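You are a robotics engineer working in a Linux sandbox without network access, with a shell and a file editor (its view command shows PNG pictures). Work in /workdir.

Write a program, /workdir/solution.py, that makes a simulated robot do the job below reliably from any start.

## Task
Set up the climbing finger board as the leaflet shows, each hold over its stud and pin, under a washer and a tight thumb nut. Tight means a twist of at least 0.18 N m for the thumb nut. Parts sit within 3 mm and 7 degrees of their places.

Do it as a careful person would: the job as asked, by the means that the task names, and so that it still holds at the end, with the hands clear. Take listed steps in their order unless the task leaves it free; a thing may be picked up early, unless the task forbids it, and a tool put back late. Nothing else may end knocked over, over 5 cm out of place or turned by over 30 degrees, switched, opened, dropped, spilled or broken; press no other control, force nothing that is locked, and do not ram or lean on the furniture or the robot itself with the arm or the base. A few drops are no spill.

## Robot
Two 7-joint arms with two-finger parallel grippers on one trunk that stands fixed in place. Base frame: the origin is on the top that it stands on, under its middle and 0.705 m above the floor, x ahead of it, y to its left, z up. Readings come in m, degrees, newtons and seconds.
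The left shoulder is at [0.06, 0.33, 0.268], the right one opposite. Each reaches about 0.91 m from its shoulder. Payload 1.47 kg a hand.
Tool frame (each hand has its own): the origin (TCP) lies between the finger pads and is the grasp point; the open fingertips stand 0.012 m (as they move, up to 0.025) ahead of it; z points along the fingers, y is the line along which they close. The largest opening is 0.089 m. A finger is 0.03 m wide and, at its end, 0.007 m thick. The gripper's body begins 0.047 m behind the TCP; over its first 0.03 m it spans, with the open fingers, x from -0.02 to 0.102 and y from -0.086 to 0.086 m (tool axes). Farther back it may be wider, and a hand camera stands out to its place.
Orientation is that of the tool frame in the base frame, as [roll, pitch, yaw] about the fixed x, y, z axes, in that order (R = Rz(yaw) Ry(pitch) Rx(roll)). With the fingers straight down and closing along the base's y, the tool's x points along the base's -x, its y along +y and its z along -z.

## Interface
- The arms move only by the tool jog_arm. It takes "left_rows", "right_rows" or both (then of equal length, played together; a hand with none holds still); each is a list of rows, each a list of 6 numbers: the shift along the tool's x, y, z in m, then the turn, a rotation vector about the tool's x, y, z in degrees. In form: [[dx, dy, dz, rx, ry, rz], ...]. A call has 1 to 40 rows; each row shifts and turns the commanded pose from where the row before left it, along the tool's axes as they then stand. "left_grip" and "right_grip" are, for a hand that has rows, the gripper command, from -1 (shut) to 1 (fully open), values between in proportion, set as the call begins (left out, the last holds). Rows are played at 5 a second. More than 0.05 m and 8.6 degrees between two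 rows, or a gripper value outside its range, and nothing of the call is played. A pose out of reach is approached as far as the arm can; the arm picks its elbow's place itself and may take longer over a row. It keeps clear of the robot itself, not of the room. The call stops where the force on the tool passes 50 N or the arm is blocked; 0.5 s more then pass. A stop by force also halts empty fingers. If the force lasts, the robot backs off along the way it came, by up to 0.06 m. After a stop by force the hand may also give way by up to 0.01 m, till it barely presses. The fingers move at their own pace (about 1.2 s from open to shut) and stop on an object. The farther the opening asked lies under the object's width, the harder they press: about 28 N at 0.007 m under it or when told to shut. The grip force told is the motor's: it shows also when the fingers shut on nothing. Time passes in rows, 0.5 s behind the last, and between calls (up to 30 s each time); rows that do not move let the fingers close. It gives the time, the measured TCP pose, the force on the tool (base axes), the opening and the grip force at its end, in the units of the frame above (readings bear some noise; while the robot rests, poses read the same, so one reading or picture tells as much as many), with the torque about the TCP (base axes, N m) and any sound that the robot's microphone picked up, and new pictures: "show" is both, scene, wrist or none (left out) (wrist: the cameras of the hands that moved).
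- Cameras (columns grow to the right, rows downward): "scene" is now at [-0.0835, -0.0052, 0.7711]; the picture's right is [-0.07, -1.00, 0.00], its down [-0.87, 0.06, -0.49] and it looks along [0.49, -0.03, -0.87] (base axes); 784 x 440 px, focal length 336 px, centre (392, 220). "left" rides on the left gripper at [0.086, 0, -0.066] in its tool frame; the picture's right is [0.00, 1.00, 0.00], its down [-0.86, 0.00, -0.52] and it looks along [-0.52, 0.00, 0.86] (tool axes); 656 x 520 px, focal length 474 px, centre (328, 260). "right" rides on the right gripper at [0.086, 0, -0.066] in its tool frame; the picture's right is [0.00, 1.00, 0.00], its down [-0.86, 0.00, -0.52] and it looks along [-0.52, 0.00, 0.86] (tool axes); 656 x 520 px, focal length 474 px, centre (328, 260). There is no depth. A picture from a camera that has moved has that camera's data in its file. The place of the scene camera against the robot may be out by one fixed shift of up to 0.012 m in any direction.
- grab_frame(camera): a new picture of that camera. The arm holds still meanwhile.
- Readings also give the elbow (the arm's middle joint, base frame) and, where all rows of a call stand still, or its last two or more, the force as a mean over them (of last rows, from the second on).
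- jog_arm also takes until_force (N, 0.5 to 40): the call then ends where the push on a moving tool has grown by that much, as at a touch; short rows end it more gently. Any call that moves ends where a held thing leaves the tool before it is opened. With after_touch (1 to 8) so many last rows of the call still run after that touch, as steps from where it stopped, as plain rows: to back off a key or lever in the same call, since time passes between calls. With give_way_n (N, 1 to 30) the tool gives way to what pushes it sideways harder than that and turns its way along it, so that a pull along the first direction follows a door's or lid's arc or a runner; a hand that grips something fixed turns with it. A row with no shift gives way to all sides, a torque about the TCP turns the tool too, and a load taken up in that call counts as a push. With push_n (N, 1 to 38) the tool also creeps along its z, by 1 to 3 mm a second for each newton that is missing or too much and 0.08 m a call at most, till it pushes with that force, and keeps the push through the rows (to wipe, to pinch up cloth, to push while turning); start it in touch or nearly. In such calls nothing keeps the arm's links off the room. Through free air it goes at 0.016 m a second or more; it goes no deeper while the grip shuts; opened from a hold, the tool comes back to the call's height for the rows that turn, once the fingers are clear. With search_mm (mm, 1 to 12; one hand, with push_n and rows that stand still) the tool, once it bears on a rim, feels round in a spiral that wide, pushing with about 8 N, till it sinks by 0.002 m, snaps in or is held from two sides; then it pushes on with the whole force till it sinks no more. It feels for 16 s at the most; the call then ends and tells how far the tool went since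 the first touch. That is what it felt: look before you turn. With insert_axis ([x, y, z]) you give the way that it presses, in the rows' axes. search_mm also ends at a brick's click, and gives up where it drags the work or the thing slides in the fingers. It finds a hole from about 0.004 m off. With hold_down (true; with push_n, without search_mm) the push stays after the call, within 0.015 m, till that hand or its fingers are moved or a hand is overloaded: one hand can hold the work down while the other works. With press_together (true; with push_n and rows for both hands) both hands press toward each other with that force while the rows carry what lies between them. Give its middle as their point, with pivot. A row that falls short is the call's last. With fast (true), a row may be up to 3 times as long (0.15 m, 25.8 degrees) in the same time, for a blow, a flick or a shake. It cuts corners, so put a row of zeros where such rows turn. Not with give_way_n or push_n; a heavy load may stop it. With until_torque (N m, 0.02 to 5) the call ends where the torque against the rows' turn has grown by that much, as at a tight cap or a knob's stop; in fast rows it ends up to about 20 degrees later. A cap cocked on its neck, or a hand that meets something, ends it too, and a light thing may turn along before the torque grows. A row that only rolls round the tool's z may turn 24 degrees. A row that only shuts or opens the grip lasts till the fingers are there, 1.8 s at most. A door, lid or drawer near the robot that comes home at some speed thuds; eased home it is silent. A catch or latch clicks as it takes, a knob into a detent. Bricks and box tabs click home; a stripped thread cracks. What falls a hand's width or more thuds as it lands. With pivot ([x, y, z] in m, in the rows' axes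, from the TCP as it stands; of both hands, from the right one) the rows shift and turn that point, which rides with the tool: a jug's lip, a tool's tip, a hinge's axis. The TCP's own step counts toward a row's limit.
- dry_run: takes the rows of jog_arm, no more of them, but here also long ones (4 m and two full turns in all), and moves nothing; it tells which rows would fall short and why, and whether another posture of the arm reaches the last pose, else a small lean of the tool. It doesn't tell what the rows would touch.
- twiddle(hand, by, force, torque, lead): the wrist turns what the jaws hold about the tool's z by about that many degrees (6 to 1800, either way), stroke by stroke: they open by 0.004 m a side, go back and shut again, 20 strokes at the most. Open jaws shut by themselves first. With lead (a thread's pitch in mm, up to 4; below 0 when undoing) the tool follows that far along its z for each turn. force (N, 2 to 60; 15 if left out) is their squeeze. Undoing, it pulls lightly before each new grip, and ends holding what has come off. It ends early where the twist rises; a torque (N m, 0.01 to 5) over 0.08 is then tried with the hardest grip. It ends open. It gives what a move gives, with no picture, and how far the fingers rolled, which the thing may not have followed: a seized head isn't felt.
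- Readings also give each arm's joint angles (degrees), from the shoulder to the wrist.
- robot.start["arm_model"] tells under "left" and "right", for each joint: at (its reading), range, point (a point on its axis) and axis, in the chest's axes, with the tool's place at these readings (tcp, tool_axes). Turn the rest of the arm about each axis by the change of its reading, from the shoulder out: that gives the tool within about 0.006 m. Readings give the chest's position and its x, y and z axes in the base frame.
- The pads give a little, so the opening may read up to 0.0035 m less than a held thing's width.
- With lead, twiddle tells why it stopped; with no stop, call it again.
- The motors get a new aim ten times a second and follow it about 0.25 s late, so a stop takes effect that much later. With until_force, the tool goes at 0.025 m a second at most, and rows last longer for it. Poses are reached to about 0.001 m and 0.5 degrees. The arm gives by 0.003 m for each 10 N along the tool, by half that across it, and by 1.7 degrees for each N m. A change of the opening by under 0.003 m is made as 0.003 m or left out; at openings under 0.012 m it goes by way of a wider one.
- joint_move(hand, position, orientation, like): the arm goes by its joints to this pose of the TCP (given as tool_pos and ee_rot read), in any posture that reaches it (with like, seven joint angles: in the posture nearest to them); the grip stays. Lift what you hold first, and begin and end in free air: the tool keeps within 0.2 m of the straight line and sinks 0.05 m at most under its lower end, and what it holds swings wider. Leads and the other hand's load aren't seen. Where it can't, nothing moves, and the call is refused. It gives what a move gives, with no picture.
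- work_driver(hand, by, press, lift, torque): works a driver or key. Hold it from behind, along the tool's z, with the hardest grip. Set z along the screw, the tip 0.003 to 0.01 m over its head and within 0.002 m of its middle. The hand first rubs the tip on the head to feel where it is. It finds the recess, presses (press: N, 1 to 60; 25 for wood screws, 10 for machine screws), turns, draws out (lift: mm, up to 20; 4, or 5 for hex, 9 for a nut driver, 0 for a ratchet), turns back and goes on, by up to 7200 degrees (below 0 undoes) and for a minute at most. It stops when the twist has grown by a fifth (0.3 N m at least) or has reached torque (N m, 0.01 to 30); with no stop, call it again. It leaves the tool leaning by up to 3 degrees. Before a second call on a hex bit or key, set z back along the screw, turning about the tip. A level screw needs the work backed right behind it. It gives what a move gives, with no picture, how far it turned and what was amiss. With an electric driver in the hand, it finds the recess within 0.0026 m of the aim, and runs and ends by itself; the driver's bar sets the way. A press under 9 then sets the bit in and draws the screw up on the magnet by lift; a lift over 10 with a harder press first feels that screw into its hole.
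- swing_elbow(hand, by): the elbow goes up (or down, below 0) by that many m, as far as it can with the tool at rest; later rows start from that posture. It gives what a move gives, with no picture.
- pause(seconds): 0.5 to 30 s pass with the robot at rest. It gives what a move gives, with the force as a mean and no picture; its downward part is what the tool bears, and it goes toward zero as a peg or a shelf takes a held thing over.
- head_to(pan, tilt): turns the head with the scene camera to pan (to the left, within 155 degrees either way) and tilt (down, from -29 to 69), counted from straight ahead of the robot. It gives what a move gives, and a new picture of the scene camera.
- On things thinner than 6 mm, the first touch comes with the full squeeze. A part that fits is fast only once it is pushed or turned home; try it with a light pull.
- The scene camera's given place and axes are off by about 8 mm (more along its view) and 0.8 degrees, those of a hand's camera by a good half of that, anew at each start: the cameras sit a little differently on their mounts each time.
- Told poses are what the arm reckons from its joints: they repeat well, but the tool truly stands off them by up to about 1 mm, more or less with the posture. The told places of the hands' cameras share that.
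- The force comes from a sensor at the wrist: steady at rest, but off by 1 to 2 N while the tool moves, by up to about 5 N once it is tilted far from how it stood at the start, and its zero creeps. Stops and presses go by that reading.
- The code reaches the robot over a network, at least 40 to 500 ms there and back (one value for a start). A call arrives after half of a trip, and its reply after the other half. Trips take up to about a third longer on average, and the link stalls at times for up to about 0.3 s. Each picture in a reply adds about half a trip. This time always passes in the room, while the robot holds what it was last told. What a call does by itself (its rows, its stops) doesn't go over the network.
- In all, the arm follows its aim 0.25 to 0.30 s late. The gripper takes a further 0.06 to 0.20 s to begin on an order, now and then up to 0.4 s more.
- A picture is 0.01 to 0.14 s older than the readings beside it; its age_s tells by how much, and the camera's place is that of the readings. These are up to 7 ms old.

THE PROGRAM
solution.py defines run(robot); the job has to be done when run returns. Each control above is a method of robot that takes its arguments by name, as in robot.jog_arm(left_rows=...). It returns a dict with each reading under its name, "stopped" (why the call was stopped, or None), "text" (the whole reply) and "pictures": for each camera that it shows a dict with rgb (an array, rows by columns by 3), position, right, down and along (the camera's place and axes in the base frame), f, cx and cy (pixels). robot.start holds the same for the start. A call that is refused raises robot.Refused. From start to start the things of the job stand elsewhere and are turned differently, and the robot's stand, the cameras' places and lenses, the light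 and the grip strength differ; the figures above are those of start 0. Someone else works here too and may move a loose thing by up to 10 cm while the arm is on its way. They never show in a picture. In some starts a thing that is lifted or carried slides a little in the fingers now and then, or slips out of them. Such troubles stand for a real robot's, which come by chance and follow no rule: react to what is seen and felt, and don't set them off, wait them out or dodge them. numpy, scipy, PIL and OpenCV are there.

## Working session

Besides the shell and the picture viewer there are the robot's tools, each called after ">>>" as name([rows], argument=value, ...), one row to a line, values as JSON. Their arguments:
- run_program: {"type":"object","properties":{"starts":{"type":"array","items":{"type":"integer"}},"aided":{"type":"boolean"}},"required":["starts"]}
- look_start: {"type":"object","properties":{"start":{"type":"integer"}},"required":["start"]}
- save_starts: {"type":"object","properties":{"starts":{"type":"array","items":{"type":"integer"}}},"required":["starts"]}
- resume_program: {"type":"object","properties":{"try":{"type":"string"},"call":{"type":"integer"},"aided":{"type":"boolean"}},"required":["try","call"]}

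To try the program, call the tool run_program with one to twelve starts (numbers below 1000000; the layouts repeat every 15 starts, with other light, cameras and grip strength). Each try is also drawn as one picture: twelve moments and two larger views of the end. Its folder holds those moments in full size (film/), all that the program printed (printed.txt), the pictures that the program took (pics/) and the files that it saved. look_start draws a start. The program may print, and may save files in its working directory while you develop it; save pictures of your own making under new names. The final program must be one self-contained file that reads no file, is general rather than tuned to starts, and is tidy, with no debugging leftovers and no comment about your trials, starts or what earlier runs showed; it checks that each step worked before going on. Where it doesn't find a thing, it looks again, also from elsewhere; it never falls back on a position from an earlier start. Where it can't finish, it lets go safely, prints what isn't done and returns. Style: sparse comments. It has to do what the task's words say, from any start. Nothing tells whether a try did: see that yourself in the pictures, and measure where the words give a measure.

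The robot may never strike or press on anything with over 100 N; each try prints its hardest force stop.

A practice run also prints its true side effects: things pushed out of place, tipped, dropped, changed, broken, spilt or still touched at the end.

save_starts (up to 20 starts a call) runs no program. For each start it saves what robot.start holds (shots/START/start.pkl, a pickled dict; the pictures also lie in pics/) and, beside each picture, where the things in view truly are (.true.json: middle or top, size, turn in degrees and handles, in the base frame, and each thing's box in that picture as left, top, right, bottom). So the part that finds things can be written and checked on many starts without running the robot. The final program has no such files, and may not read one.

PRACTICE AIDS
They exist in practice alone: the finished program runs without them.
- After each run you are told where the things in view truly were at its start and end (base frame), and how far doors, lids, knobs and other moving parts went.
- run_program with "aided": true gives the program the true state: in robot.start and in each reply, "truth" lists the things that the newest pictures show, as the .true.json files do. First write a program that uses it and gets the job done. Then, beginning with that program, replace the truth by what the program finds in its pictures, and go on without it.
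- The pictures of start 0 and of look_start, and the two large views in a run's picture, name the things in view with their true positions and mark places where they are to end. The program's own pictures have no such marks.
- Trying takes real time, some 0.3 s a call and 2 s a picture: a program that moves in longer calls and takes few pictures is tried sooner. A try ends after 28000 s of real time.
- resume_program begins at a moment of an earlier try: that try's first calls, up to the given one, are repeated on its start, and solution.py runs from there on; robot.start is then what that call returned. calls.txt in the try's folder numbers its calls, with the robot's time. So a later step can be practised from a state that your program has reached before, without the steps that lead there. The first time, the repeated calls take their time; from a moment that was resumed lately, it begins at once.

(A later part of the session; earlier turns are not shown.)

```bash
cd /workdir; cat src/j_job.py
```

```text
# ---------------------------------------------------------------- doing the job

PITCH = 1.25    # mm
TIGHT = 0.27    # N m
SQUEEZE = 10 * MM
ATTEMPTS = 12


def entry_level(shape):
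    """The height at which a part first meets what it goes on or into."""
    return BOARD_TOP if shape is PEG else DOWEL_TOP if shape in RUNGS.values() else STUD_TOP


def lined_up(shape, T, goal):
    """The goal; for a round part that is at T, with the spin that it has."""
    return pose(swing(T[:3, 2], goal[:3, 2]) @ T[:3, :3], goal[:3, 3]) if shape.round else goal


def sits_at(shape, T, goal):
    """Whether a part at T is at the goal; a nut may be anywhere on its thread."""
    off = inv(goal) @ T
    turned = angle_between(off[:3, 2], UP) if shape.round else turn_between(off, np.eye(4))
    if shape.reversible:
        turned = min(turned, 180 - turned)
    x, y, z = apply(off, shape.middle) - shape.middle
    return turned < 6 and np.hypot(x, y) < 2.7 * MM and -2.5 * MM < z < 2.5 * MM + NUT_START * (shape is NUT)


def seen_at(shape, goal, views):
    """The part's pose, if the pictures show such a part at the goal."""
    guesses = [goal @ flat_pose(0, 0, 0, spin) for spin in ((0, 10, 20) if shape is NUT else (0,))]
    tilt = 0.5 if shape in RUNGS.values() else 3
    found = best_fit(shape, guesses, views, doubts=(2, 2, 2, tilt, tilt, 10), reaches=(8, 5, 3, 2))
    note('seen_at', shape.name, show(inv(goal) @ found.pose), 'sc %.2f h %.2f seen %.2f' % (found.score, found.holes, found.seen))  #D
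    near = np.abs(apply(found.pose, shape.middle) - apply(goal, shape.middle))[2] < 2.5 * MM
    return found.pose if found.score > 0.5 and near and sits_at(shape, found.pose, goal) else None


class Job(Bench):
    def __init__(self, robot):
        super().__init__(robot)
        self.done = {}    # the part of each finished step

    def on_board(self, part):
        return self.room.on_board(part.middle)

    def plan_with(self, parts, make):
        """The best plan that make(planner, limit) gives for one of the parts, with the nearer arm if it can."""
        nearest = self.nearest_arm(parts[0].middle)
        for arm in (nearest, nearest.other):
            arm.other.park()
            best = None
            for stretch, good_enough in ((False, 4), (True, 7.5)):
                for part in parts:
                    if not best or best.cost > good_enough:
                        best = make(Planner(self.room, arm, part, stretch), best.cost if best else np.inf) or best
            if best:
                return best
        return None

    def plan_aside(self, parts, away_from=None):
        """A plan that sets one of the parts down upright or, as a step toward that, on its side."""
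        def make(planner, limit):
            on_side = (25 if planner.part.moved else 5, 90)
            return planner.aside(righting_tilts(planner.part.shape) + [on_side], away_from, limit)

        return self.plan_with(parts, make)

    def choose(self, shape, target):
        """The next move toward the target: straight there, by way of a better grasp, or to clear the way."""
        others = [part for kind in STOCK if kind is not shape for part in self.loose(kind)]
        for stray in filter(self.on_board, others):
            plan = self.plan_aside([stray], apply(self.room.board, target[:3, 3]))
            if plan:
                return plan
        reach = lambda part: np.linalg.norm(self.nearest_arm(part.middle).kin.shoulder[:2] - part.middle[:2])
        parts = sorted(self.loose(shape),
                       key=lambda part: reach(part) - 0.3 * abs(part.pose[2, 2]) + 0.1 * len(part.failures))
        for group in filter(None, (list(filter(self.on_board, parts)), parts)):
            plan = self.plan_with(group, lambda planner, limit: planner.direct(target, limit))
            if plan and not plan.part.moved:
                planner = Planner(self.room, plan.arm, plan.part)
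                plan = planner.aside(righting_tilts(shape), limit=plan.cost - 2.5) or plan
            plan = plan or self.plan_aside(group)
            if plan:
                return plan
        crowding = [(other.solid.gap(part.middle) - 0.6 * other.middle[2], other, part)
                    for part in parts for other in others + parts if other is not part and part.studied]
        for gap, other, part in sorted(crowding, key=lambda entry: entry[0]):
            plan = gap < 0.07 and self.plan_aside([other], part.middle)
            if plan:
                return plan
        return None

    def dislodge(self, part):
        """Pushes a part that lies between the board and the mat or tray out into the open."""
        arm = self.nearest_arm(part.middle)
        self.take_turn(arm)
        stroke = Planner(self.room, arm, part).shove()
        note('SHOVE', part.shape.name, arm.hand, stroke and [show(inv(self.room.board) @ T) for T in stroke])  #D
        if stroke:
            arm.go(arm.raised(stroke[0]), stroke)
            arm.set_opening(0)
            arm.must_jog(stroke[0], step=0.004, until_force=5)
            arm.jog(stroke[1], step=0.005, until_force=5)
            part.move(shifted(part.pose, arm.tcp[:3, 3] - stroke[0][:3, 3]))
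            arm.rise()

    def look_past_pegs(self, arm):
        """A picture without the places where a peg in the board could be taken for the one that is handled."""
        view = arm.look()
        for part in self.room.parts:
            if part.placed and part.shape is PEG:
                view.cover(PEG.bodies, part.pose)
        return view

    def track(self, part, views):
        """Refines the part's pose from close by, and checks that the last picture still shows it there."""
        shape = part.shape
        found = refit(shape, part.pose, views, (3, 3, 0.6, 6, 6, 8), (12, 8, 5, 3, 2))
        last = fit(shape, found.pose, views[-1:], (0.5, 0.5, 0.5, 2, 2, 2), reaches=(3, 2))
        moved = np.linalg.norm(apply(found.pose, shape.middle) - part.middle)
        note('track', part.shape.name, show(found.pose), 'sc %.2f h %.2f seen %.2f last %.2f moved %.1f turn %.1f' % (found.score, found.holes, found.seen, last.score, moved * 1e3, turn_between(found.pose, part.pose)))  #D
        if last.score < 0.33 or moved > (5 if found.convincing else 2.5) * MM:
            raise Trouble(f"the {shape.name} is not where it was")
        part.move(lined_up(shape, part.pose, found.pose) if shape in (WASHER, PEG) else found.pose)

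    def pick(self, plan):
        arm, part = plan.arm, plan.part
        self.take_turn(arm)
        planned, middle = part.pose @ plan.tool, part.middle
        arm.go(arm.raised(planned), [planned])
        hemmed_in, views = arm.elbow_gap(planned) < 0.02, []

        def aim():
            """Close to the leaflet the tool is only shifted, as a slight turn can throw the elbow about."""
            views.append(arm.look())
            self.track(part, views)
            return shifted(planned, part.middle - middle) if hemmed_in else part.pose @ plan.tool

        T = aim()
        top = apply(part.pose, part.shape.points)[:, 2].max()
        near = shifted(T, approach(T) * (top + 6 * MM - fingertips(T, plan.width)[:, 2].min()))
        arm.must_jog(near, step=0.005, opening=plan.opening, until_force=6)
        T, unloaded = aim(), arm.force
        way = approach(T) * distance(T, near)
        arm.must_jog(shifted(T, way), T, step=0.003, until_force=6)
        arm.set_opening(plan.width - SQUEEZE)
        note('closed %.1f of %.1f' % (arm.opening * 1e3, plan.width * 1e3), 'F', arm.force, show(inv(T) @ arm.tcp))  #D
        if not -5 * MM < arm.opening - plan.width < 3 * MM:
            arm.set_opening(plan.opening)
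            raise Trouble(f"the fingers missed the {part.shape.name}")
        gripped = arm.tcp
        if self.room.in_hole(part.shape, part.pose):
            way = part.pose[:3, 2] * 0.025
        arm.load, arm.grip = part, pose(p=(inv(gripped) @ T)[:3, 3] * (1, 0, 1)) @ inv(plan.tool)
        for _ in range(3):
            if arm.jog(shifted(gripped, way), step=0.003, until_force=6) or unloaded[2] - arm.force[2] > 3:
                break
        note('lifted', arm.force - unloaded)  #D
        if unloaded[2] - arm.force[2] > 3 or distance(arm.tcp, gripped) < 5 * MM:
            arm.jog(gripped, step=0.003)
            self.let_go(arm, plan.opening)
            raise Trouble(f"the {part.shape.name} does not come free")
        arm.rise()

    def sight_load(self, arm, view):
        """Sees how the part sits in the fingers, where it may have slid, most likely downward."""
        shape, up, across = arm.load.shape, approach(arm.tcp), arm.tcp[:3, 1]
        axes, spin = np.c_[np.cross(across, up), across, up], 1 if shape.round else 4
        held, back = arm.tcp @ arm.grip @ pose(p=shape.middle), pose(p=-shape.middle)
        slides = [nudged(held, np.r_[axes @ (x, 0, z) * MM, across * np.radians(tilt)]) @ back
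                  for x, z in ((0, 0), (0, -3), (0, -7), (-5, 0), (5, 0)) for tilt in (-12, 0, 12)]
        fits = [fit(shape, held @ back, [view], (1, 0.4, 0.5, 1, 3, spin), axes)]
        fits += [fit(shape, T, [view], (0.5, 0.4, 2, 1.5, 8, spin), axes) for T in slides]

        def belief(found):
            x, _, z = (apply(found.pose, shape.middle) - held[:3, 3]) @ axes / MM
            return found.merit - 0.05 * abs(x) - max(0.04 * z, -0.012 * z) - 0.003 * turn_between(found.pose, held)

        found = max(fits, key=lambda f: belief(f) + 0.03 * (f is fits[0]))
        for f in {fits[0]: 0, found: 0}: note('in hand', shape.name, (apply(f.pose, shape.middle) - held[:3, 3]) @ axes * 1e3, np.degrees(rotvec(f.pose[:3, :3] @ held[:3, :3].T)) @ axes, 'sc %.2f h %.2f seen %.2f open %.1f' % (f.score, f.holes, f.seen, arm.opening * 1e3))  #D
        if found.convincing or found is fits[0] and found.score > 0.4:
            arm.grip = inv(arm.tcp) @ found.pose
        arm.load.move(arm.tcp @ arm.grip)

    def tool_for(self, arm, goal, above=0.0):
        return shifted(lined_up(arm.load.shape, arm.tcp @ arm.grip, goal), UP * above) @ inv(arm.grip)

    def bring(self, plan, above):
        """Carries the part to about that height over its goal."""
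        arm, T = plan.arm, plan.goal @ plan.tool
        arm.go(arm.raised(T, arm.load, arm.grip), [T])
        if not arm.jog(shifted(T, UP * above), step=0.005, until_force=4):
            arm.must_jog(shifted(arm.tcp, UP * 0.006))

    def let_go(self, arm, opening):
        part, arm.load = arm.load, None
        part.move(arm.tcp @ arm.grip)
        part.doubted = True
        arm.set_opening(opening)
        arm.must_jog(shifted(arm.tcp, approach(arm.tcp) * 0.03), step=0.006)

    def set_aside(self, plan):
        arm = plan.arm
        self.bring(plan, 0.012)
        self.sight_load(arm, arm.look())
        arm.jog(self.tool_for(arm, plan.goal, 0.012), until_force=4)
        arm.jog(self.tool_for(arm, plan.goal, -2 * MM), step=0.0012, until_force=3)
        plan.part.moved = True
        self.let_go(arm, plan.release)

    def feel_way(self, arm, free_force, free_torque):
        """Leans lightly on what the part has met and yields to the push of the chamfers. Returns whether it sank."""
        shape, top, square = arm.load.shape, arm.tcp[2, 3], 0
        firm = 2 if shape is WASHER else 3.5
        for _ in range(14):
            push, lever = arm.force - free_force, apply(arm.tcp @ arm.grip, shape.middle) - arm.tcp[:3, 3]
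            sideways = np.linalg.norm(push[:2])
            twist = 0 if shape.round else (arm.torque - free_torque - np.cross(lever, push))[2]
            note('feel', push, 'tw %.3f' % twist, (arm.tcp @ arm.grip)[:3, 3] * 1e3)  #D
            if top - arm.tcp[2, 3] > 2.5 * MM and push[2] < firm:
                return True
            square += push[2] > firm and sideways < 0.2 * push[2] and abs(twist) < 0.02
            if square > 2:
                break
            shift = np.r_[push[:2] * min(0.5, 0.8 / (sideways + 0.01)), np.clip(0.5 * (push[2] - 1.5 * firm), -0.8, 1)]
            spin = np.radians(np.clip(8 * twist, -0.7, 0.7)) * UP
            arm.play([nudged(arm.tcp, np.r_[shift * MM - np.cross(spin, lever), spin])], rest=3)
        return False

    def press_home(self, arm, level):
        """Pushes the part straight down to the level, feeling its way in where it catches."""
        washer = arm.load.shape is WASHER
        arm.play([], rest=3)
        free, left = (arm.force, arm.torque), lambda: (arm.tcp @ arm.grip)[2, 3] - level
        for _ in range(4):
            arm.jog(shifted(arm.tcp, -UP * (left() + 2 * MM * (not washer))), step=0.0016,
                    until_force=2.5 if washer else 5)
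            note('left %.1f' % (left() * 1e3), 'F', arm.force, show(arm.tcp @ arm.grip))  #D
            if left() < 2 * MM or not self.feel_way(arm, *free):
                break
        return left() < 3.2 * MM

    def mount(self, plan):
        arm, shape, room = plan.arm, plan.part.shape, self.room
        place = inv(room.board) @ plan.goal
        above = entry_level(shape) - apply(place, shape.points)[:, 2].min() + 4 * MM
        self.bring(plan, above)
        for ahead, aside in ((0, 0), (2.2, 0), (-2.2, 0), (0, 0), (0, 2.2), (0, -2.2), (4.2, 0), (-4.2, 0)):
            view = self.look_past_pegs(arm)
            self.sight_load(arm, view)
            self.follow_board([view])
            across = unit(arm.tcp[:3, 1] * (1, 1, 0))
            goal = shifted(room.board @ place, (np.cross(across, UP) * ahead + across * aside) * MM)
            if self.board_doubted:
                raise Trouble("the finger board is not where it was")
            if min(room.hand_gaps(self.tool_for(arm, room.board @ place), (arm.opening,), arm.load)) < -1.5 * MM:
                raise Trouble(f"the {shape.name} has slid too far in the fingers")
            for _ in range(2):
                if distance(arm.tcp, self.tool_for(arm, goal, above)) > 0.5 * MM:
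                    arm.play([self.tool_for(arm, goal, above)], step=0.002, rest=1, until_force=6)
            note('aimed', show(inv(shifted(goal, UP * above)) @ arm.tcp @ arm.grip))  #D
            start = arm.tcp
            if self.press_home(arm, goal[2, 3]) and (shape is not WASHER or self.still_level(arm)):
                return self.let_go(arm, plan.release)
            arm.must_jog(shifted(arm.tcp, UP * (start[2, 3] - arm.tcp[2, 3])), step=0.004)
        raise Trouble(f"the {shape.name} does not go home")

    def still_level(self, arm):
        """A washer that met the stud with its face has been tipped in the fingers."""
        found = fit(WASHER, arm.tcp @ arm.grip, [arm.look()], (1, 1, 1, 3, 3, 1), reaches=(6, 4, 2.5, 2))
        note('level', show(inv(arm.tcp @ arm.grip) @ found.pose), 'sc %.2f h %.2f' % (found.score, found.holes))  #D
        return found.score > 0.5

    def confirm(self, arm, shape, target):
        """The part's pose if the hand's camera shows it at its place on the board while the hand rises."""
        views = [self.look_past_pegs(arm)]
        arm.rise()
        views.append(self.look_past_pegs(arm))
        self.follow_board(views)
        return seen_at(shape, self.room.board @ target, views)

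    def straddle(self, nut, target):
        """Sets open fingers beside two flats of a nut, with the arm free to turn it; returns that arm.

        The elbow wanders while the wrist turns, so the arm that stands farther from the leaflet comes first.
        """
        def way(arm, pinch):
            T = nut.pose @ pinch.tool(0, 0, pinch.depths[0])
            then = [T @ pose(turn(2, roll)) for roll in (0, 60, 120, 180, 210)]
            return arm.best_posture(arm.raised(T), then)[1], then

        for arm in sorted(self.arms, key=lambda arm: -self.room.leaflet_gap(arm.kin.shoulder)):
            arm.other.park()
            arm.rise()
            cost, then = min((way(arm, pinch) for pinch in pinches(NUT)[:12]), key=lambda option: option[0])
            if cost < np.inf:
                arm.go(arm.raised(then[0]), then)
                height = nut.pose[2, 3] - (self.room.board @ target)[2, 3]
                self.follow_board([arm.look()])
                off = (self.room.board @ target)[:3, 3] + UP * min(height, NUT_START) - nut.pose[:3, 3]
                nut.move(shifted(nut.pose, off))
                arm.must_jog(shifted(then[0], off), step=0.005, opening=0.044, until_force=6)
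                note('straddle', arm.hand, arm.q, show(arm.tcp), off * 1e3)  #D
                return arm
        raise Trouble("no arm can turn the thumb nut")

    def twist(self, arm, by):
        """Turns the nut between the fingers; returns how far, and whether it stopped at the full torque."""
        rolled = arm.call("twiddle", hand=arm.hand, by=by, lead=PITCH, torque=TIGHT)["fingers rolled"] or 0
        return rolled, "torque asked for" in (arm.stopped or "")

    def screw(self, nut, target):
        """Turns a nut down its stud; returns whether it is tight on its washer."""
        arm = self.straddle(nut, target)
        seat = self.room.board @ target
        grip, turned, tight = inv(arm.tcp) @ nut.pose, 0.0, False
        needed = (nut.pose[2, 3] - seat[2, 3]) / MM / PITCH * 360
        while not tight and turned < needed + 1200:
            rolled, stalled = self.twist(arm, 600)
            turned += max(rolled, 30)
            if stalled:
                rolled, stalled = self.twist(arm, 120)
                turned, tight = turned + rolled, stalled and rolled < 60
            nut.move(lined_up(NUT, arm.tcp @ grip, shifted(seat, UP * max(needed - turned, 0) / 360 * PITCH * MM)))
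            note('turned %.0f of %.0f' % (turned, needed), arm.q, 'gap %.1f' % (arm.gaps(arm.q[None], True)[0] * 1e3), show(arm.tcp))  #D
            if not tight and arm.gaps(arm.q[None], True)[0] < 0.012:
                break
        jammed = tight and turned < needed - 800
        if jammed:
            arm.call("twiddle", hand=arm.hand, by=-max(turned, 90), lead=-PITCH, force=40)
            arm.set_opening(0.044)
        arm.must_jog(shifted(arm.tcp, UP * 0.03), step=0.006)
        seen, again = self.confirm(arm, NUT, target) is not None, nut.tightened
        nut.tightened = tight and not jammed
        return nut.tightened and (seen or again)

    def recover(self):
        """Empties the hands and takes them out from among the parts."""
        for arm in self.arms:
            for _ in range(3):
                try:
                    arm.rise()
                    plan = arm.load and Planner(self.room, arm, arm.load).unload()
                    if plan:
                        self.set_aside(plan)
                    if not arm.load:
                        break
                except Trouble as trouble:
                    note('RECOVER', trouble)  #D
                    continue
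            if arm.load:
                arm.jog(shifted(arm.tcp, -UP * arm.tcp[2, 3]), step=0.004, until_force=4)
                self.let_go(arm, arm.opening + 8 * MM)

    def fetch(self, shape, target):
        """Makes one move toward the target; returns the part if it is then seen there."""
        plan = self.choose(shape, target)
        if not plan:
            for part in self.loose(shape):
                part.doubted = True
                if part.studied:
                    self.dislodge(part)
                part.studied = True
            raise Trouble(f"no grasp reaches the {shape.name}")
        arm, part, grasp = plan.arm, plan.part, plan.part.pose @ plan.tool
        note('PLAN', part.shape.name, plan.mounts, arm.hand, 'cost %.1f' % plan.cost, show(grasp), '->', show(plan.goal @ plan.tool), 'open %.0f' % (plan.opening * 1e3))  #D
        try:
            self.pick(plan)
            if not plan.mounts:
                return self.set_aside(plan)
            self.mount(plan)
        except Trouble:
            part.doubted = True
            part.failures.append(grasp)
            raise
        T = self.confirm(arm, shape, shifted(target, UP * NUT_START * (shape is NUT)))
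        if T is None:
            return None
        part.move(T)
        return part

    def attempt(self, shape, target):
        """Returns the part once it is at the target for good."""
        self.find_doubted()
        self.seek(shape)
        there = [part for part in self.loose(shape) if sits_at(shape, part.pose, self.room.board @ target)]
        part = there[0] if there else self.fetch(shape, target)
        if not part:
            return None
        if shape is NUT:
            part.move(lined_up(NUT, part.pose, flat_pose(*part.pose[:3, 3])))
            part.doubted = True
            if not self.screw(part, target):
                return None
        part.move(lined_up(shape, flat_pose(0, 0, 0, heading(part.pose[:, 0])), self.room.board @ target))
        part.placed, part.doubted = True, False
        return part

    def persist(self, action, attempts):
        """The action's first result, or None; the hands are cleared after each attempt that goes wrong."""
        for left in reversed(range(attempts)):
            try:
                result = action()
            except Trouble as trouble:
                note('TROUBLE', trouble)  #D
                if isinstance(trouble, Lost) or not left:
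                    raise
                self.recover()
                continue
            if result:
                return result
        return None

    def do_step(self, k):
        shape, target = self.steps[k]
        part = self.persist(lambda: self.attempt(shape, target), ATTEMPTS)
        if not part:
            raise Lost(f"the {shape.name} could not be put in place")
        self.done[k] = part

    def inspect(self):
        """Looks the board over, and reopens the step of each rung or peg that is not seen at its place."""
        views = self.persist(self.survey_board, 3)
        for k, part in list(self.done.items()):
            if (part.shape is PEG or part.shape in RUNGS.values()) and seen_at(part.shape, part.pose, views) is None:
                part.placed, part.doubted = False, True
                del self.done[k]

    def build(self):
        for k in range(len(self.steps)):
            if k not in self.done:
                save_state(self, f'state{k}.pkl'); note('STEP', k)  #D
                self.do_step(k)

    def work(self):
        self.persist(self.survey, 3)
        self.build()
        self.inspect()
        self.build()

    def withdraw(self):
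        self.recover()
        for arm in self.arms:
            arm.park()

    def undone(self):
        if not self.steps:
            return "the whole set-up"
        left = [shape.name for k, (shape, _) in enumerate(self.steps) if k not in self.done]
        return ", ".join(left) or "the last check"


def run(robot):
    job = Job(robot)
    try:
        job.work()
    except Exception as trouble:
        print(f"Stopped: {trouble}. Not done: {job.undone()}.")
        import traceback; note(traceback.format_exc())  #D
    try:
        job.withdraw()
    except Trouble as trouble:
        print(f"The arms are not parked: {trouble}.")
    save_state(job)  #D
```

```bash
cd /workdir; cat src/h_survey.py
```

```text
# ---------------------------------------------------------------- getting to know the bench

STOCK = {**{shape: 1 for shape in [*RUNGS.values(), *HOLDS.values()]}, WASHER: 4, NUT: 4, PEG: 3}
PLAN_MIDDLE, PLAN_SCALE = (0.134, 0.0443), 0.314    # the panel "from above" on the leaflet's face
LEAFLET_FACE = pose(turn(0, 59.8), (0, 0, 0.0055))
WOOD_TINTS = ((1.14, 1.06), (1, 1), (0.78, 0.86))    # the board's red, green and blue, in dim and in bright light
PEG_SEAT = 6 * MM
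NUT_START = 7.5 * MM    # a nut rests this far over its seat until it is turned


def around(slant, first=0, count=8):
    return [(first + 360 * k / count, slant) for k in range(count)]


def fit_mount(board, views):
    """Fits the board, lying flat on the table, together with the mount of the camera."""
    views[0].arm.mount = MOUNT
    return fit(BOARD, board, views, (8, 8, 0.35, 0.03, 0.03, 2), reaches=(22, 16, 10, 6, 4, 2.5, 2, 2), calibrate=True)


def white_balance(views, board):
    """The gains of red, green and blue that take a strong colour cast off the bare board."""
    top = apply(board, [(x * MM, y * MM, BOARD_TOP) for x in range(-130, 131, 20) for y in range(-90, 91, 20)])
    seen = np.vstack([view.sample(view.smooth, view.project(top))[view.shows(view.project(top))] for view in views])
    seen = seen[(seen.max(1) < 245) & (seen[:, 1] > 90)]
    if len(seen) < 40:
        return np.ones(3, np.float32)
    wood = np.array([np.interp(seen[:, 1], (160, 240), tints) for tints in WOOD_TINTS]).T
    excess = np.median(wood * seen[:, 1:2] / seen, 0) - 1
    return np.float32(1 + np.sign(excess) * np.clip(np.abs(excess) - 0.02, 0, 0.2))


def paper_share(views, leaflet):
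    """How white the worse of the two side margins of a leaflet in that place would be."""
    shares = []
    for side in (-1, 1):
        strip = [(side * x, y, 0) for x in (0.19, 0.2) for y in np.arange(0.01, 0.25, 0.01)]
        margin = apply(leaflet @ LEAFLET_FACE, strip)
        seen = [view.sample(view.likeness("white"), view.project(margin))[view.shows(view.project(margin))]
                for view in views]
        shares.append(np.concatenate(seen + [np.zeros(8)]).mean())
    return min(shares)


def find_leaflet(views, board):
    """The pose of the leaflet in the pictures of a camera that is not yet calibrated, or None."""
    views[0].arm.balance = white_balance(views, board)
    facing = lambda T: apply(inv(T), views[0].eye)[1] < 0
    fits = find_panels(LEAFLET, views, board, facing, doubts=(10, 10, 4, 0.7, 0.7, 3), reaches=(16, 10, 6, 3, 2))
    fits = [f for f in fits if f.score > 0.45 and paper_share(views, f.pose) > 0.4]
    found = max(fits, key=lambda f: f.score * f.seen, default=None)
    return found and levelled(found.pose)


def read_plan(view, leaflet):
    """The steps as (shape, pose on the board) that the leaflet's last panel shows, or None."""
    face = leaflet @ LEAFLET_FACE @ flat_pose(*PLAN_MIDDLE, 0)
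    shifts = np.array([(x, y, 0) for x in range(-6, 7) for y in range(-6, 7)]) * MM

    def sampled(image, points):
        drawn = np.array(points) * MM * PLAN_SCALE
        return view.sample(image, view.project(apply(face, drawn + shifts[:, None]))).mean(1)

    rings = [circle(18, 12, (x, y, 0)) for x, y, _ in STUDS]
    coloured = np.max([view.likeness(colour) for colour in HOLDS], 0)
    pegs = np.array([sampled(view.likeness("purple"), circle(6, 4, (x, y, 0))) for x, y in PEG_HOLES])
    k = (sum(sampled(coloured, ring) for ring in rings) + np.sort(pegs, 0)[-3:].sum(0)).argmax()
    pegs, paper = pegs[:, k], sampled(view.smooth, [(x, y, 0) for x in (-185, 185) for y in (-50, 50)])[k]
    tints = np.float32([[sampled(view.smooth, ring)[k] / paper for ring in rings]])
    off_hue = np.abs(wrapped(cv2.cvtColor(tints, cv2.COLOR_RGB2HSV)[0, :, :1] - [COLOURS[c][0] for c in HOLDS]))
    colours = [list(HOLDS)[i] for i in off_hue.argmin(1)]
    if len(set(colours)) < 4 or off_hue.min(1).max() > 30 or np.sort(pegs)[-3] < np.sort(pegs)[-4] + 0.2:
        return None
    light = [sampled(view.smooth.mean(2), [(x, y, 0) for x in (-12, 0, 12)])[k] for y in DOWEL_ROWS]
    on_board = lambda x, y, z, yaw=0: flat_pose(x * MM, y * MM, z, yaw)
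    washer_level = BOARD_TOP + HOLDS["red"].height
    return ([(shape, on_board(0, DOWEL_ROWS[i], BOARD_TOP)) for shape, i in zip(RUNGS.values(), np.argsort(light))]
            + [(HOLDS[colour], on_board(x, y, BOARD_TOP, yaw)) for colour, (x, y, yaw) in zip(colours, STUDS)]
            + [(WASHER, on_board(x, y, washer_level)) for x, y, _ in STUDS]
            + [(NUT, on_board(x, y, washer_level + WASHER.height)) for x, y, _ in STUDS]
            + [(PEG, on_board(*PEG_HOLES[i], PEG_SEAT)) for i in sorted(np.argsort(pegs)[-3:])])


class Bench:
    """Keeps track of the board, the leaflet and the parts."""

    def __init__(self, robot):
        self.room = Room()
        self.arms = [Arm(robot, hand, self.room) for hand in ("right", "left")]
        self.arms[0].other, self.arms[1].other = self.arms[::-1]
        self.steps = None
        self.board_doubted = False

    def nearest_arm(self, point):
        return min(self.arms, key=lambda arm: np.linalg.norm(arm.kin.shoulder[:2] - point[:2]))

    def seek_board(self):
        for arm in self.arms:
            side = np.sign(arm.kin.shoulder[1])
            for x, y in ((0.42, 0.03), (0.42, 0.25), (0.62, 0.1), (0.25, 0.1), (0.45, -0.18), (0.62, 0.35)):
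                view = arm.observe(np.array([x, y * side, 0]), 0.5, [(0, 0), (90 * side, 15), (180, 15)])
                board = find_board(view) if view else None
                if board is not None:
                    return arm, fit_mount(levelled(board), [view]).pose
            arm.park()
        raise Trouble("the finger board was not found")

    def seek_leaflet(self, arm, board):
        """Looks across the board to each of its sides; returns the pictures and the leaflet's pose."""
        for side in (90, 0, 180, -90):
            way, views = heading(board[:, 0]) + side, []
            target = board[:3, 3] + turn(2, way) @ (0.2, 0, 0.1)
            for slant, aside in ((35, 0), (25, -35), (25, 35)):
                views += filter(None, [arm.observe(target, 0.5, [(way + 180 + aside, slant)])])
                found = find_leaflet(views, board) if len(views) > 1 else None
                if found is not None:
                    return views, found
        raise Trouble("the leaflet was not found")

    def calibrate(self, arm):
        """Finds the camera's true mount, and with it the board's place, from pictures of the peg holes."""
        board = self.room.board
        target, yaw = apply(board, (0, -0.04, BOARD_TOP)), heading(board[:, 0])
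        views = []
        for reach, bearing, slant, roll in ((0.26, 0, 0, -90), (0.22, -90, 35, -90), (0.22, 0, 35, 0),
                                            (0.24, 90, 20, 90), (0.22, 180, 35, 180), (0.24, -90, 20, 135),
                                            (0.24, 45, 25, -135), (0.24, 135, 25, -45), (0.3, 0, 0, 45)):
            stations = [(yaw + bearing + more, slant) for more in (0, 20, -20)]
            views += filter(None, [arm.observe(target, reach, stations, [yaw + roll + more for more in (0, 20, -20)])])
            if len(views) >= 6:
                arm.mount = MOUNT
                starts = [T for T in map(find_board, views[:3]) if T is not None]
                start = flat_pose(*np.mean(starts, 0)[:2, 3], 0, heading(starts[0][:, 0])) if starts else board
                found = fit_mount(start, views)
                if found.holes > 0.8:
                    arm.calibrated, arm.balance = True, white_balance(views, found.pose)
                    return self.room.set_board(found.pose)
        raise Trouble(f"the {arm.hand} camera could not be calibrated")

    def read_leaflet(self, arm):
        leaflet = self.room.leaflet
        target = apply(leaflet @ LEAFLET_FACE, (*PLAN_MIDDLE, 0))
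        facing = heading(-leaflet[:, 1])
        for reach, aside, slant in ((0.26, 0, 45), (0.22, -25, 40), (0.3, 25, 40), (0.2, 0, 35)):
            view = arm.observe(target, reach, [(facing + aside + more, slant) for more in (0, -15, 15)])
            self.steps = view and read_plan(view, fit(LEAFLET, leaflet, [view], (3, 3, 1, 0.3, 0.3, 0.5)).pose)
            if self.steps:
                return
        raise Trouble("the leaflet could not be read")

    def survey(self):
        """Finds the board, the leaflet and the parts; returns the steps that the leaflet shows."""
        for arm in self.arms:
            arm.must_jog(shifted(arm.tcp, UP * max(0.36 - arm.tcp[2, 3], 0)), opening=FULL_OPENING)
        self.arms[1].park()
        first, board = self.seek_board()
        self.room.set_board(board)
        views, self.room.leaflet = self.seek_leaflet(first, board)
        for arm in (first, first.other):
            arm.other.park()
            self.calibrate(arm)
            if arm is first:
                self.room.leaflet = fit(LEAFLET, self.room.leaflet, views, (8, 8, 0.3, 0.01, 0.01, 2),
                                        reaches=(16, 10, 6, 4, 2.5, 2)).pose
                self.read_leaflet(arm)
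                for each in self.arms:
                    each.fence()
            self.survey_side(arm)
        for shape, count in STOCK.items():
            self.hunt(shape, count, 4)
        return self.steps

    def survey_side(self, arm):
        """Looks over the bench at the end of the board that is nearer to this arm."""
        board = self.room.board
        side = np.sign((arm.kin.shoulder - arm.other.kin.shoulder) @ board[:3, 0])
        yaw, views = heading(board[:, 0]), []
        for x, y, bearing in ((0.17, -0.1, -90), (0.17, 0.1, -45), (0.36, 0.1, 90), (0.36, -0.13, 180),
                              (0.24, -0.15, 135), (0.32, -0.02, 0)):
            target = apply(board, (side * x, y, 0))
            stations = [(yaw + 90 - side * (90 - bearing) + more, 15) for more in (0, 40, -40)]
            view = arm.observe(target, 0.38, stations) or arm.observe(target, 0.38, around(30))
            views += filter(None, [view])
        if len(views) < 2:
            raise Trouble(f"the {arm.hand} camera cannot look over the bench")
        sightings = self.sightings(views)
        self.find_tray(arm, views, sightings)
        self.admit(sightings)

    def find_tray(self, arm, views, sightings):
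        """Takes the mat or tray that best fits the pictures and the parts that they show."""
        room = self.room

        def merit(score, *tray):
            room.set_tray(arm.hand, *tray)
            return score + 0.08 * sum(room.bears(Part(f.shape, room.settled(f.shape, f.pose))) for f in sightings)

        options = []
        for found in find_panels(MAT, views, room.board, doubts=(10, 10, 0.1, 0.02, 0.02, 3), reaches=(10, 6, 3, 2)):
            if found.score > 0.4:
                trays = [fit(TRAY, found.pose @ flat_pose(0, 0, 0, turned), views, (3, 3, 0.1, 0.02, 0.02, 1),
                             reaches=(3, 2)) for turned in (0, 180)]
                options += [(found.score + 0.2, MAT, found.pose)]
                options += [(found.score + tray.holes, TRAY, tray.pose) for tray in trays]
        note('trays', sorted(((round(merit(*o), 2), round(o[0], 2), o[1].name, (o[2][:2, 3] * 1e3).round().tolist()) for o in options), reverse=True)[:4])  #D
        if options:
            room.set_tray(arm.hand, *max(options, key=lambda option: merit(*option))[1:])

    def follow_board(self, views, reaches=(16, 10, 6, 4, 2.5, 2), start=None):
        """Updates the place of the board, which lies loose and creeps as it is worked on."""
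        start = levelled(self.room.board if start is None else start)
        found = fit(Assembly(self.room), start, views, (4, 4, 0.7, 0.05, 0.05, 1.5), reaches=reaches)
        note('board', show(found.pose), 'sc %.2f seen %.2f' % (found.score, found.seen))  #D
        self.board_doubted = found.score < 0.45
        if not self.board_doubted:
            self.room.set_board(found.pose)

    def survey_board(self):
        """Pictures of the whole board, whose place is updated from them."""
        middle = apply(self.room.board, UP * BOARD_TOP)
        arm = self.nearest_arm(middle)
        self.take_turn(arm)
        views = self.views_of(arm, middle, 0.34)
        if not views:
            raise Trouble("the finger board cannot be looked over")
        for start in [self.room.board] + [T for T in map(find_board, views) if T is not None]:
            self.follow_board(views, (30, 20, 12, 8, 5, 3, 2), start)
            if not self.board_doubted:
                return views
        raise Lost("the finger board is no longer where it was")

    def sightings(self, views):
        """Checks the known parts against new pictures, and returns the fits of the others that these show.

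        A part that is not where it was stays on the list, in doubt, until it turns up.
        """
        others = []
        for shape, count in STOCK.items():
            parts = [part for part in self.room.parts if part.shape is shape]
            for part in parts:
                showing = [view for view in views if view.sees(part.middle, 25)]
                if showing and not part.placed:
                    found = refit(shape, part.pose, showing, (3, 3, 2, 4, 4, 6), (8, 5, 3, 2))
                    part.doubted = not found.convincing
                    if found.convincing and len(showing) > 1:
                        part.move(self.room.settled(shape, found.pose))
            sure = [part.pose for part in parts if not part.doubted]
            if len(sure) < count:
                others += find_parts(shape, views, sure)
        return others

    def admit(self, sightings):
        """Takes each sighting that could be real for a part in doubt, or else for one that was not yet seen."""
        for found in sightings:
            new = Part(found.shape, self.room.settled(found.shape, found.pose))
            if not self.room.bears(new):
                continue
            alike = [part for part in self.room.parts if part.shape is new.shape]
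            away = {part: np.linalg.norm(part.middle - new.middle) for part in alike if part.doubted}
            complete = len(alike) >= STOCK[new.shape]
            if away and (complete or min(away.values()) < 0.11):
                part = min(away, key=away.get)
                part.move(new.pose)
                part.doubted = False
            elif not complete:
                self.room.parts.append(new)

    def views_of(self, arm, point, reach):
        """Pictures of one place from three sides."""
        first = heading(arm.kin.shoulder - point)
        views = [arm.observe(point, reach, [(first + bearing + more, slant) for more in (0, 30, -30)])
                 for bearing, slant in ((0, 8), (-70, 25), (70, 25))]
        return list(filter(None, views))

    def look_around(self, point, reach=0.3):
        arm = self.nearest_arm(point)
        self.take_turn(arm)
        views = self.views_of(arm, point, reach)
        if len(views) > 1:
            if self.room.on_board(point):
                self.follow_board(views)
            self.admit(self.sightings(views))
        note('look_around', point, len(views), [(p.shape.name, p.middle * 1e3) for p in self.room.parts if p.doubted], len(self.room.parts))  #D

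    def find_doubted(self):
        """Looks again for each part that was moved, let go or missed since the last time."""
        if self.board_doubted:
            self.survey_board()
        for part in self.room.parts:
            for reach in (0.27, 0.42):
                if part.doubted and part.sought is not part.pose:
                    self.look_around(part.middle, reach)
            if part.doubted and part.sought is not part.pose and self.room.on_board(part.middle):
                self.hunt(part.shape, len(self.loose(part.shape)) + 1)
            part.sought = part.pose if part.doubted else None

    def loose(self, shape):
        return [part for part in self.room.parts if part.shape is shape and not part.placed and not part.doubted]

    def hunt(self, shape, wanted=1, looks=None):
        """Looks for missing parts where they were last seen, and then all over the bench."""
        board = self.room.board
        lost = [part.middle * (1, 1, 0) for part in self.room.parts if part.shape is shape and part.doubted]
        home = apply(board, (-0.3 if shape in [*HOLDS.values(), *RUNGS.values()] else 0.3, 0, 0))
        places = [apply(board, (x, y, 0)) for x in np.arange(-0.48, 0.5, 0.16) for y in (-0.17, 0.03, 0.2)]
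        places = [p for p in places if self.room.clearance(p) > 0.03]
        places.sort(key=lambda p: min(np.linalg.norm(p - q) for q in lost + [home]))
        for point in (lost + places)[:looks]:
            if len(self.loose(shape)) < wanted:
                self.look_around(point)

    def seek(self, shape):
        """Sees to it that a loose part of that kind is known."""
        self.hunt(shape, looks=4)
        for arm in self.arms:
            if not self.loose(shape):
                self.take_turn(arm)
                self.survey_side(arm)
        self.hunt(shape)
        if not self.loose(shape):
            raise Lost(f"a {shape.name} is nowhere to be seen")

    def take_turn(self, arm):
        arm.other.park()
        arm.rise()
        if not arm.load and arm.opening < FULL_OPENING - 4 * MM:
            arm.set_opening(FULL_OPENING)
```

```bash
cd /workdir; cat src/e1_find.py; cat dv.py
```

```text
# ---------------------------------------------------------------- finding things

LEVELS = np.array([0, 9, 26]) * MM    # table, tray or mat, board


def from_above(view, z):
    """The picture laid on the level z at one pixel to the mm, which pixels were seen, and its corner."""
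    h, w = view.rgb.shape[:2]
    corners = np.clip(view.drop([(0, 0), (w, 0), (0, h), (w, h)], z), view.eye - 0.4, view.eye + 0.4)
    low, high = corners.min(0), corners.max(0) + 0.02
    image, seen = view.flattened(flat_pose(0, 0, z), low, high)
    return image, seen, np.r_[low[:2], z]


def peaks(response, seen, radius, least, corner):
    clear = cv2.erode(seen.astype(np.uint8), np.ones((2 * radius + 1,) * 2, np.uint8)) > 0
    y, x = np.nonzero((response == ndimage.maximum_filter(response, 2 * radius + 1)) & (response > least) & clear)
    order = np.argsort(-response[y, x])
    return (corner + np.c_[x, y, 0 * x] * MM)[order]


def kernel_grid(radius):
    x, y = np.meshgrid(*[np.arange(-radius, radius + 1)] * 2)
    return np.hypot(x, y), np.arctan2(y, x)


def dark_discs(view, z, radius):
    """Middles of the discs on the level z that are darker than all sides around them."""
    image, seen, corner = from_above(view, z)
    light = np.log(image.mean(2) + 15)
    r, angle = kernel_grid(int(1.25 * radius + 4))
    mean = lambda mask: cv2.filter2D(light, -1, mask / mask.sum())
    ring = (r > radius + 1) & (r < 1.25 * radius + 4)
    around = np.min([mean(ring & (np.cos(angle - a) > 0.6)) for a in np.arange(6) * np.pi / 3], 0)
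    return peaks(around - mean(r < radius), seen, radius, 0.15, corner)


def washer_rings(view, z):
    """Middles of the places on the level z with round edges of a washer's two sizes."""
    image, seen, corner = from_above(view, z)
    light = np.log(image.mean(2) + 15)
    gx, gy = (cv2.Sobel(light, -1, *order) / 8 for order in ((1, 0), (0, 1)))
    size = gx ** 2 + gy ** 2 + 0.015 ** 2
    r, angle = kernel_grid(14)
    roundness = []
    for radius in (11, 5):
        ring = np.exp(-((r - radius) / 1.2) ** 2)
        roundness.append((cv2.filter2D((gx ** 2 - gy ** 2) / size, -1, ring * np.cos(2 * angle))
                          + cv2.filter2D(2 * gx * gy / size, -1, ring * np.sin(2 * angle))) / ring.sum())
    return peaks(np.minimum(*roundness) + 0.3 * np.maximum(*roundness), seen, 8, 0.45, corner)


def pairs(points, apart, tolerance):
    """Middle and heading of each two points that lie so far apart."""
    return [((a + b) / 2, heading(b - a)) for i, a in enumerate(points) for b in points[:i]
            if abs(np.linalg.norm(b - a) - apart) < tolerance]


def best_fit(shape, guesses, views, **options):
    fits = [fit(shape, T, views, **options) for T in guesses]
    return max(fits, key=lambda f: f.merit, default=None)


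def refit(shape, T, views, doubts=LOOSE, reaches=(4, 2.5, 2)):
    """Fits a loose part, and takes it to lie flat unless the pictures clearly say otherwise."""
    found = fit(shape, T, views, doubts, reaches=reaches)
    axis, middle = found.pose[:3, 2], apply(found.pose, shape.middle)
    if angle_between(axis, UP) < 20:
        level = pose(swing(axis, UP) @ found.pose[:3, :3], middle) @ pose(p=-shape.middle)
        flat = fit(shape, level, views, (*doubts[:3], 0.02, 0.02, doubts[5]), reaches=(4, 2.5, 2))
        if flat.merit > found.merit - (0.15 if shape is WASHER else 0.05):
            return flat
    return found


def find_board(view):
    spots = dark_discs(view, BOARD_TOP, 13)[:30]
    holes = np.array(PEG_HOLES) * MM
    guesses = []
    for middle, yaw in pairs(spots, 80 * MM, 6 * MM):
        for way in (yaw, yaw + 180):
            T = flat_pose(*middle[:2], 0, way) @ flat_pose(*-holes[1], 0)
            miss, k = cKDTree(spots[:, :2]).query(apply(T, np.c_[holes, np.zeros(6)])[:, :2])
            if (miss < 7 * MM).sum() >= 5:
                guesses.append(rigid_fit(holes[miss < 7 * MM], spots[k[miss < 7 * MM]])[0])
    found = best_fit(BOARD, guesses, [view], doubts=(10, 10, 8, 1, 1, 3), reaches=(8, 5, 3, 2))
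    return found.pose if found and found.holes > 0.6 and found.score > 0.5 else None


def find_panels(shape, views, board, allowed=lambda T: True, **options):
    """The likeliest places beside the board of a large shape whose level edges show as straight lines."""
    corners = shape.points[shape.points[:, 2] == (shape.height if shape is not LEAFLET else shape.points[:, 2].min())]
    sides = [(a, b) for a in corners for b in corners if np.count_nonzero(a != b) == 1]
    face = shape.points[shape.points[:, 2] > 0][[0, 1, 3, 2, 0]]
    border = np.vstack([np.linspace(a, b, 14)[1:-1] for a, b in zip(face, face[1:])])
    guesses, nearness = [], []
    for view in views:
        canvas = np.ones(view.rgb.shape[:2], np.uint8)
        for channel in (0, 2):
            lines = cv2.createLineSegmentDetector().detect(np.ascontiguousarray(view.rgb[:, :, channel]))[0]
            for ends in [] if lines is None else lines.reshape(-1, 2, 2):
                p, q = view.drop(ends, corners[0, 2])
                if np.linalg.norm(ends[1] - ends[0]) > 25:
                    cv2.line(canvas, *map(tuple, np.round(ends).astype(int)), 0)
                if 0.04 < np.linalg.norm(q - p) < 0.45:
                    for start, end in ((p, q), (q, p)):
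                        guesses += [flat_pose(*start[:2], 0, heading(end - start) - heading(b - a))
                                    @ flat_pose(*-a[:2], 0) for a, b in sides]
        nearness.append(ramp(cv2.distanceTransform(canvas, cv2.DIST_L2, 3), 8, 2).astype(np.float32))
    if not guesses:
        return []
    guesses = np.array(guesses)
    points = np.einsum("nij,kj->nki", guesses[:, :3, :3], border) + guesses[:, None, :3, 3]
    hits, tries = 0, 8
    for view, near in zip(views, nearness):
        pixels = view.project(points)
        shown = view.shows(pixels)
        hits = hits + (view.sample(near, pixels) * shown).reshape(-1, 4, 12).sum(2)
        tries = tries + shown.reshape(-1, 4, 12).sum(2)
    beside = (np.abs(apply(inv(board), points)[..., :2]) > BOARD.points[:, :2].max(0) - 0.02).any(2).all(1)
    merit, middles, fits = np.sqrt(hits / tries).sum(1) * beside, points.mean(1), []
    merit *= [allowed(T) for T in guesses]
    for _ in range(6):
        k = merit.argmax()
        fits.append(fit(shape, guesses[k], views, **options))
        merit[np.linalg.norm(middles - middles[k], axis=1) < 0.015] = 0
    return fits


def resting_turns(shape):
    """Ways in which a part may lie."""
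    yaws = np.arange(0, 360, 15)
    if shape is PEG:
        return [np.eye(3)] + [turn(2, yaw) @ turn(1, tilt) for tilt in (25, 50, 70, 90) for yaw in yaws]
    if shape is NUT:
        return ([turn(1, tilt) @ turn(2, spin) for tilt in (0, 180) for spin in (0, 15)]
                + [turn(2, yaw) @ turn(1, tilt) for tilt in (20, 45, 90, 150) for yaw in yaws])
    rolls = (0, 90) if shape in RUNGS.values() else (0, 180)
    return [turn(2, yaw) @ turn(0, roll) for roll in rolls for yaw in yaws]


def colour_guesses(shape, view, pixel, views, count):
    """Poses at the pixel that put most of the part on its colour in all views, each unlike the others."""
    turns = np.array(resting_turns(shape))
    hull = shape.points[ConvexHull(shape.points).vertices] - shape.middle
    probes = hull[(hull / np.ptp(hull, axis=0) @ np.vstack([circle(1, 10) + UP * z for z in (-1, 1)]).T).argmax(0)]
    probes = np.einsum("nij,kj->nki", turns, np.vstack([0.92 * probes, 0.6 * probes[::2]]))
    heights = LEVELS[:, None] - (hull @ turns[:, 2].T).min(0)
    aside = np.vstack([np.zeros(3), circle(0.08 * shape.size, 5), circle(0.17 * shape.size, 7)])
    middles = view.drop(pixel, heights[..., None])[None] + aside[:, None, None]
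    hits, tries = 0, 3
    for other in views:
        points = (middles[..., None, :] + probes).reshape(-1, probes.shape[1], 3)
        shown = other.sees(points)
        hits = hits + (other.sample(other.likeness(shape.colour), other.project(points)) * shown).sum(1)
        tries = tries + shown.sum(1)
    merit = (hits / tries).reshape(-1, len(turns))
    middles, best, guesses = middles.reshape(-1, len(turns), 3), merit.max(0), []
    while len(guesses) < count and best.max() > max(0.45, merit.max() - 0.15):
        k = best.argmax()
        guesses.append(pose(turns[k], middles[merit[:, k].argmax(), k] - turns[k] @ shape.middle))
        alike = turns[:, :, 2] @ turns[k, :, 2] if shape.round else ((turns * turns[k]).sum((1, 2)) - 1) / 2
        best[(np.abs(alike) if shape is PEG else alike) > 0.8] = 0
    return guesses


def guesses_in(shape, view, views, known):
    """For each spot of the view that may be such a part and is not yet explained, the poses worth fitting."""
    def unexplained(point):
        pixel = view.project(point)
        return all(np.linalg.norm(view.project(apply(f.pose, shape.middle)) - pixel) > 0.012 * view.scale(point)
                   for f in known)

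    if shape is WASHER:
        for point in filter(unexplained, washer_rings(view, 20 * MM)[:12]):
            yield [flat_pose(*view.drop(view.project(point), z + shape.height)[:2], z)
                   for z in np.r_[LEVELS, 16 * MM, 48 * MM]]
        return
    if len(shape.holes) == 2:
        a, b = np.array(shape.holes)[:, 0] * MM
        for middle, yaw in pairs(dark_discs(view, 30 * MM, 4)[:40], b - a, 0.07 * (b - a) + MM):
            pixel = view.project(middle)
            if unexplained(middle) and view.sample(view.likeness(shape.colour), [pixel])[0] > 0.3:
                yield [flat_pose(*view.drop(pixel, z + shape.height)[:2], z, yaw + way) @ flat_pose(-(a + b) / 2, 0, 0)
                       for z in LEVELS for way in (0, 180)[:2 - shape.reversible]]
    mask = (view.likeness(shape.colour) > 0.5) & ~view.cover()
    for _ in range(2 if shape.round else 1):
        for f in known:
            mask &= ~view.paint(shape.bodies, f.pose, 4)
        blobs = cv2.morphologyEx(mask.astype(np.uint8), cv2.MORPH_OPEN, np.ones((5, 5), np.uint8))
        _, _, stats, pixels = cv2.connectedComponentsWithStats(blobs)
        before = len(known)
        for area, pixel in zip(stats[1:, cv2.CC_STAT_AREA], pixels[1:]):
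            point = view.drop(pixel, 0.025)
            share = area / view.scale(point) ** 2 / (np.ptp(shape.points[:, :2], axis=0).prod())
            if 0.35 < share < (9 if shape is PEG else 2.5) and unexplained(point):
                yield colour_guesses(shape, view, pixel, views, 2 if shape is PEG else 5)
        if len(known) == before:
            break


def find_parts(shape, views, others=()):
    """Fits, best first, of the parts of one kind that at least two views show, besides those at the other poses."""
    known = [Fit(shape, T, 9, 1, 1) for T in others]
    for view in views:
        for guesses in guesses_in(shape, view, views, known):
            if not guesses:
                continue
            middle = apply(guesses[0], shape.middle)
            showing = [v for v in views if v.shows(v.project(middle))]
            if len(showing) < 2:
                continue
            search = dict(doubts=(10, 10, 6, 15, 15, 20), reaches=(12, 8, 5, 3, 2))
            found = best_fit(shape, guesses, showing, **search)
            if not shape.reversible and found.score > 0.3 and found.merit < 1.3:
                turned = [found.pose @ shape.half_turn(axis) for axis in range(3)]
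                found = best_fit(shape, [found.pose] + turned, showing, **search)
            upended = shape.reversible and found.pose[2, 2] < 0
            found = refit(shape, found.pose @ shape.half_turn(0) if upended else found.pose, showing)
            middle = apply(found.pose, shape.middle)
            twins = [f for f in known if np.linalg.norm(apply(f.pose, shape.middle) - middle) < 0.015]
            if found.convincing and -6 * MM < apply(found.pose, shape.points)[:, 2].min() < 0.07:
                if all(found.merit > f.merit for f in twins):
                    known[:] = [f for f in known if f not in twins] + [found]
    return sorted(known[len(others):], key=lambda f: -f.merit)


exec(open('/workdir/dev.py').read())
from ld import L,S,uv,xy
from mont import mont
import time,sys
class FA:
    def __init__(s): s.mount=MOUNT.copy();s.opening=.089;s.calibrated=False;s.balance=np.ones(3,np.float32);s.room=Room();s.tcp=np.eye(4)
def load(run,ids,arm):
    out=[]
    for i in ids:
        p=L(run,i);arm.opening=p.get('opening',.089);out.append(View(p,arm))
    return out
def show(T): return 'p%s rpy%s'%(np.round(T[:3,3]*1e3,2),np.round(Rotation.from_matrix(T[:3,:3]).as_euler('xyz',degrees=True),2))
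def overlay(view,items,zoom=1,box=None,gamma=1):
    im=np.ascontiguousarray(view.rgb[:,:,::-1]);o=np.zeros(2)
    if gamma!=1: im=(255*(im/255.)**gamma).astype(np.uint8)
    if box is not None:
        c=view.project(box[0]) if len(box[0])==3 else np.array(box[0]);o=np.round(c-np.array(box[1:])/2)
        im=cv2.warpAffine(im,np.array([[1,0,-o[0]],[0,1,-o[1]]]),tuple(box[1:]))
    im=cv2.resize(im,None,fx=zoom,fy=zoom,interpolation=cv2.INTER_CUBIC)
    for shape,T in items:
        for P,N,k in shape.edges(apply(inv(T),view.eye),(5 if zoom>2 else 4)/view.scale(apply(T,shape.middle))):
            if not len(P): continue
            px=view.project(apply(T,P))
            for p,ok in zip(px,view.shows(px)):
                q=(p-o+.5)*zoom-.5
                if np.abs(q).max()<5000: cv2.circle(im,tuple(np.round(q*8).astype(int)),8 if zoom>1.5 else 4,(255,255,0) if ok else (255,0,255),-1,cv2.LINE_AA,3)
    return im
B0=flat_pose(.416,.093,0,45)
def calib(run,ids):
    arm=FA();V=load(run,ids,arm)
    f=fit(BOARD,B0,V,(5,5,1,.1,.1,2),reaches=(20,14,10,6,4,2.5,2,2),calibrate=True);arm.calibrated=True
    for v in V: v.covered=None
    return arm,f,V
def grid(im,low,step,every=20):
    im=np.ascontiguousarray(np.nan_to_num(im)[::-1,:,::-1].astype(np.uint8));h,w=im.shape[:2]
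    for g in range(-600,700,every):
        x=int(round((g*MM-low[0])/step));y=h-1-int(round((g*MM-low[1])/step))
        cv2.line(im,(x,0),(x,8),(0,0,255));cv2.putText(im,str(g),(x,18),0,.33,(255,0,0));cv2.line(im,(0,y),(8,y),(0,0,255));cv2.putText(im,str(g),(9,y),0,.33,(255,0,0))
    return im
def mosaic(V,plane,low,high,step):
    st=[]
    for v in V:
        im,ok=v.flattened(plane,low,high,step);im[~ok]=np.nan;st.append(im)
    import warnings;warnings.simplefilter('ignore')
    return grid(np.nanmedian(st,0),low,step)
def rp(run,i,arms=None):
    p=pickle.load(open(glob.glob(f'/workdir/runs/{run}*/p{i:03d}.pkl')[0],'rb'));p['rgb']=cv2.imdecode(p['rgb'],1)
    a=FA() if arms is None else arms[p['hand']]
    if arms is None: a.mount=p['mount'];a.calibrated=p.get('calibrated',p['board'] is not None);a.room.board=p['board']
    a.balance=p.get('balance',a.balance);a.opening=p['opening'];a.tcp=p['tcp'];a.load=None;v=View(p,a);v.p=p;return v
def state(run,name='state.pkl'): return pickle.load(open(glob.glob(f'/workdir/runs/{run}*/{name}')[0],'rb'))
BY={s.name:s for s in STOCK}
def pics(run,ids,out='v/a.png',cols=5,scale=.5,items=None):
    ims=[]
    for i in ids:
        v=rp(run,i);ims.append(overlay(v,items) if items else v.rgb[:,:,::-1].copy())
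    mont(ims,cols,out,scale,list(ids))
class FR:
    class Refused(Exception): pass
    def __init__(s,i=4): s.start=S(i)
exec(open('/workdir/ldstate.py').read())
def note(*a): pass
def bench(run,name='state.pkl'):
    job=Job(FR());restore(job,state(run,name),True);return job
```

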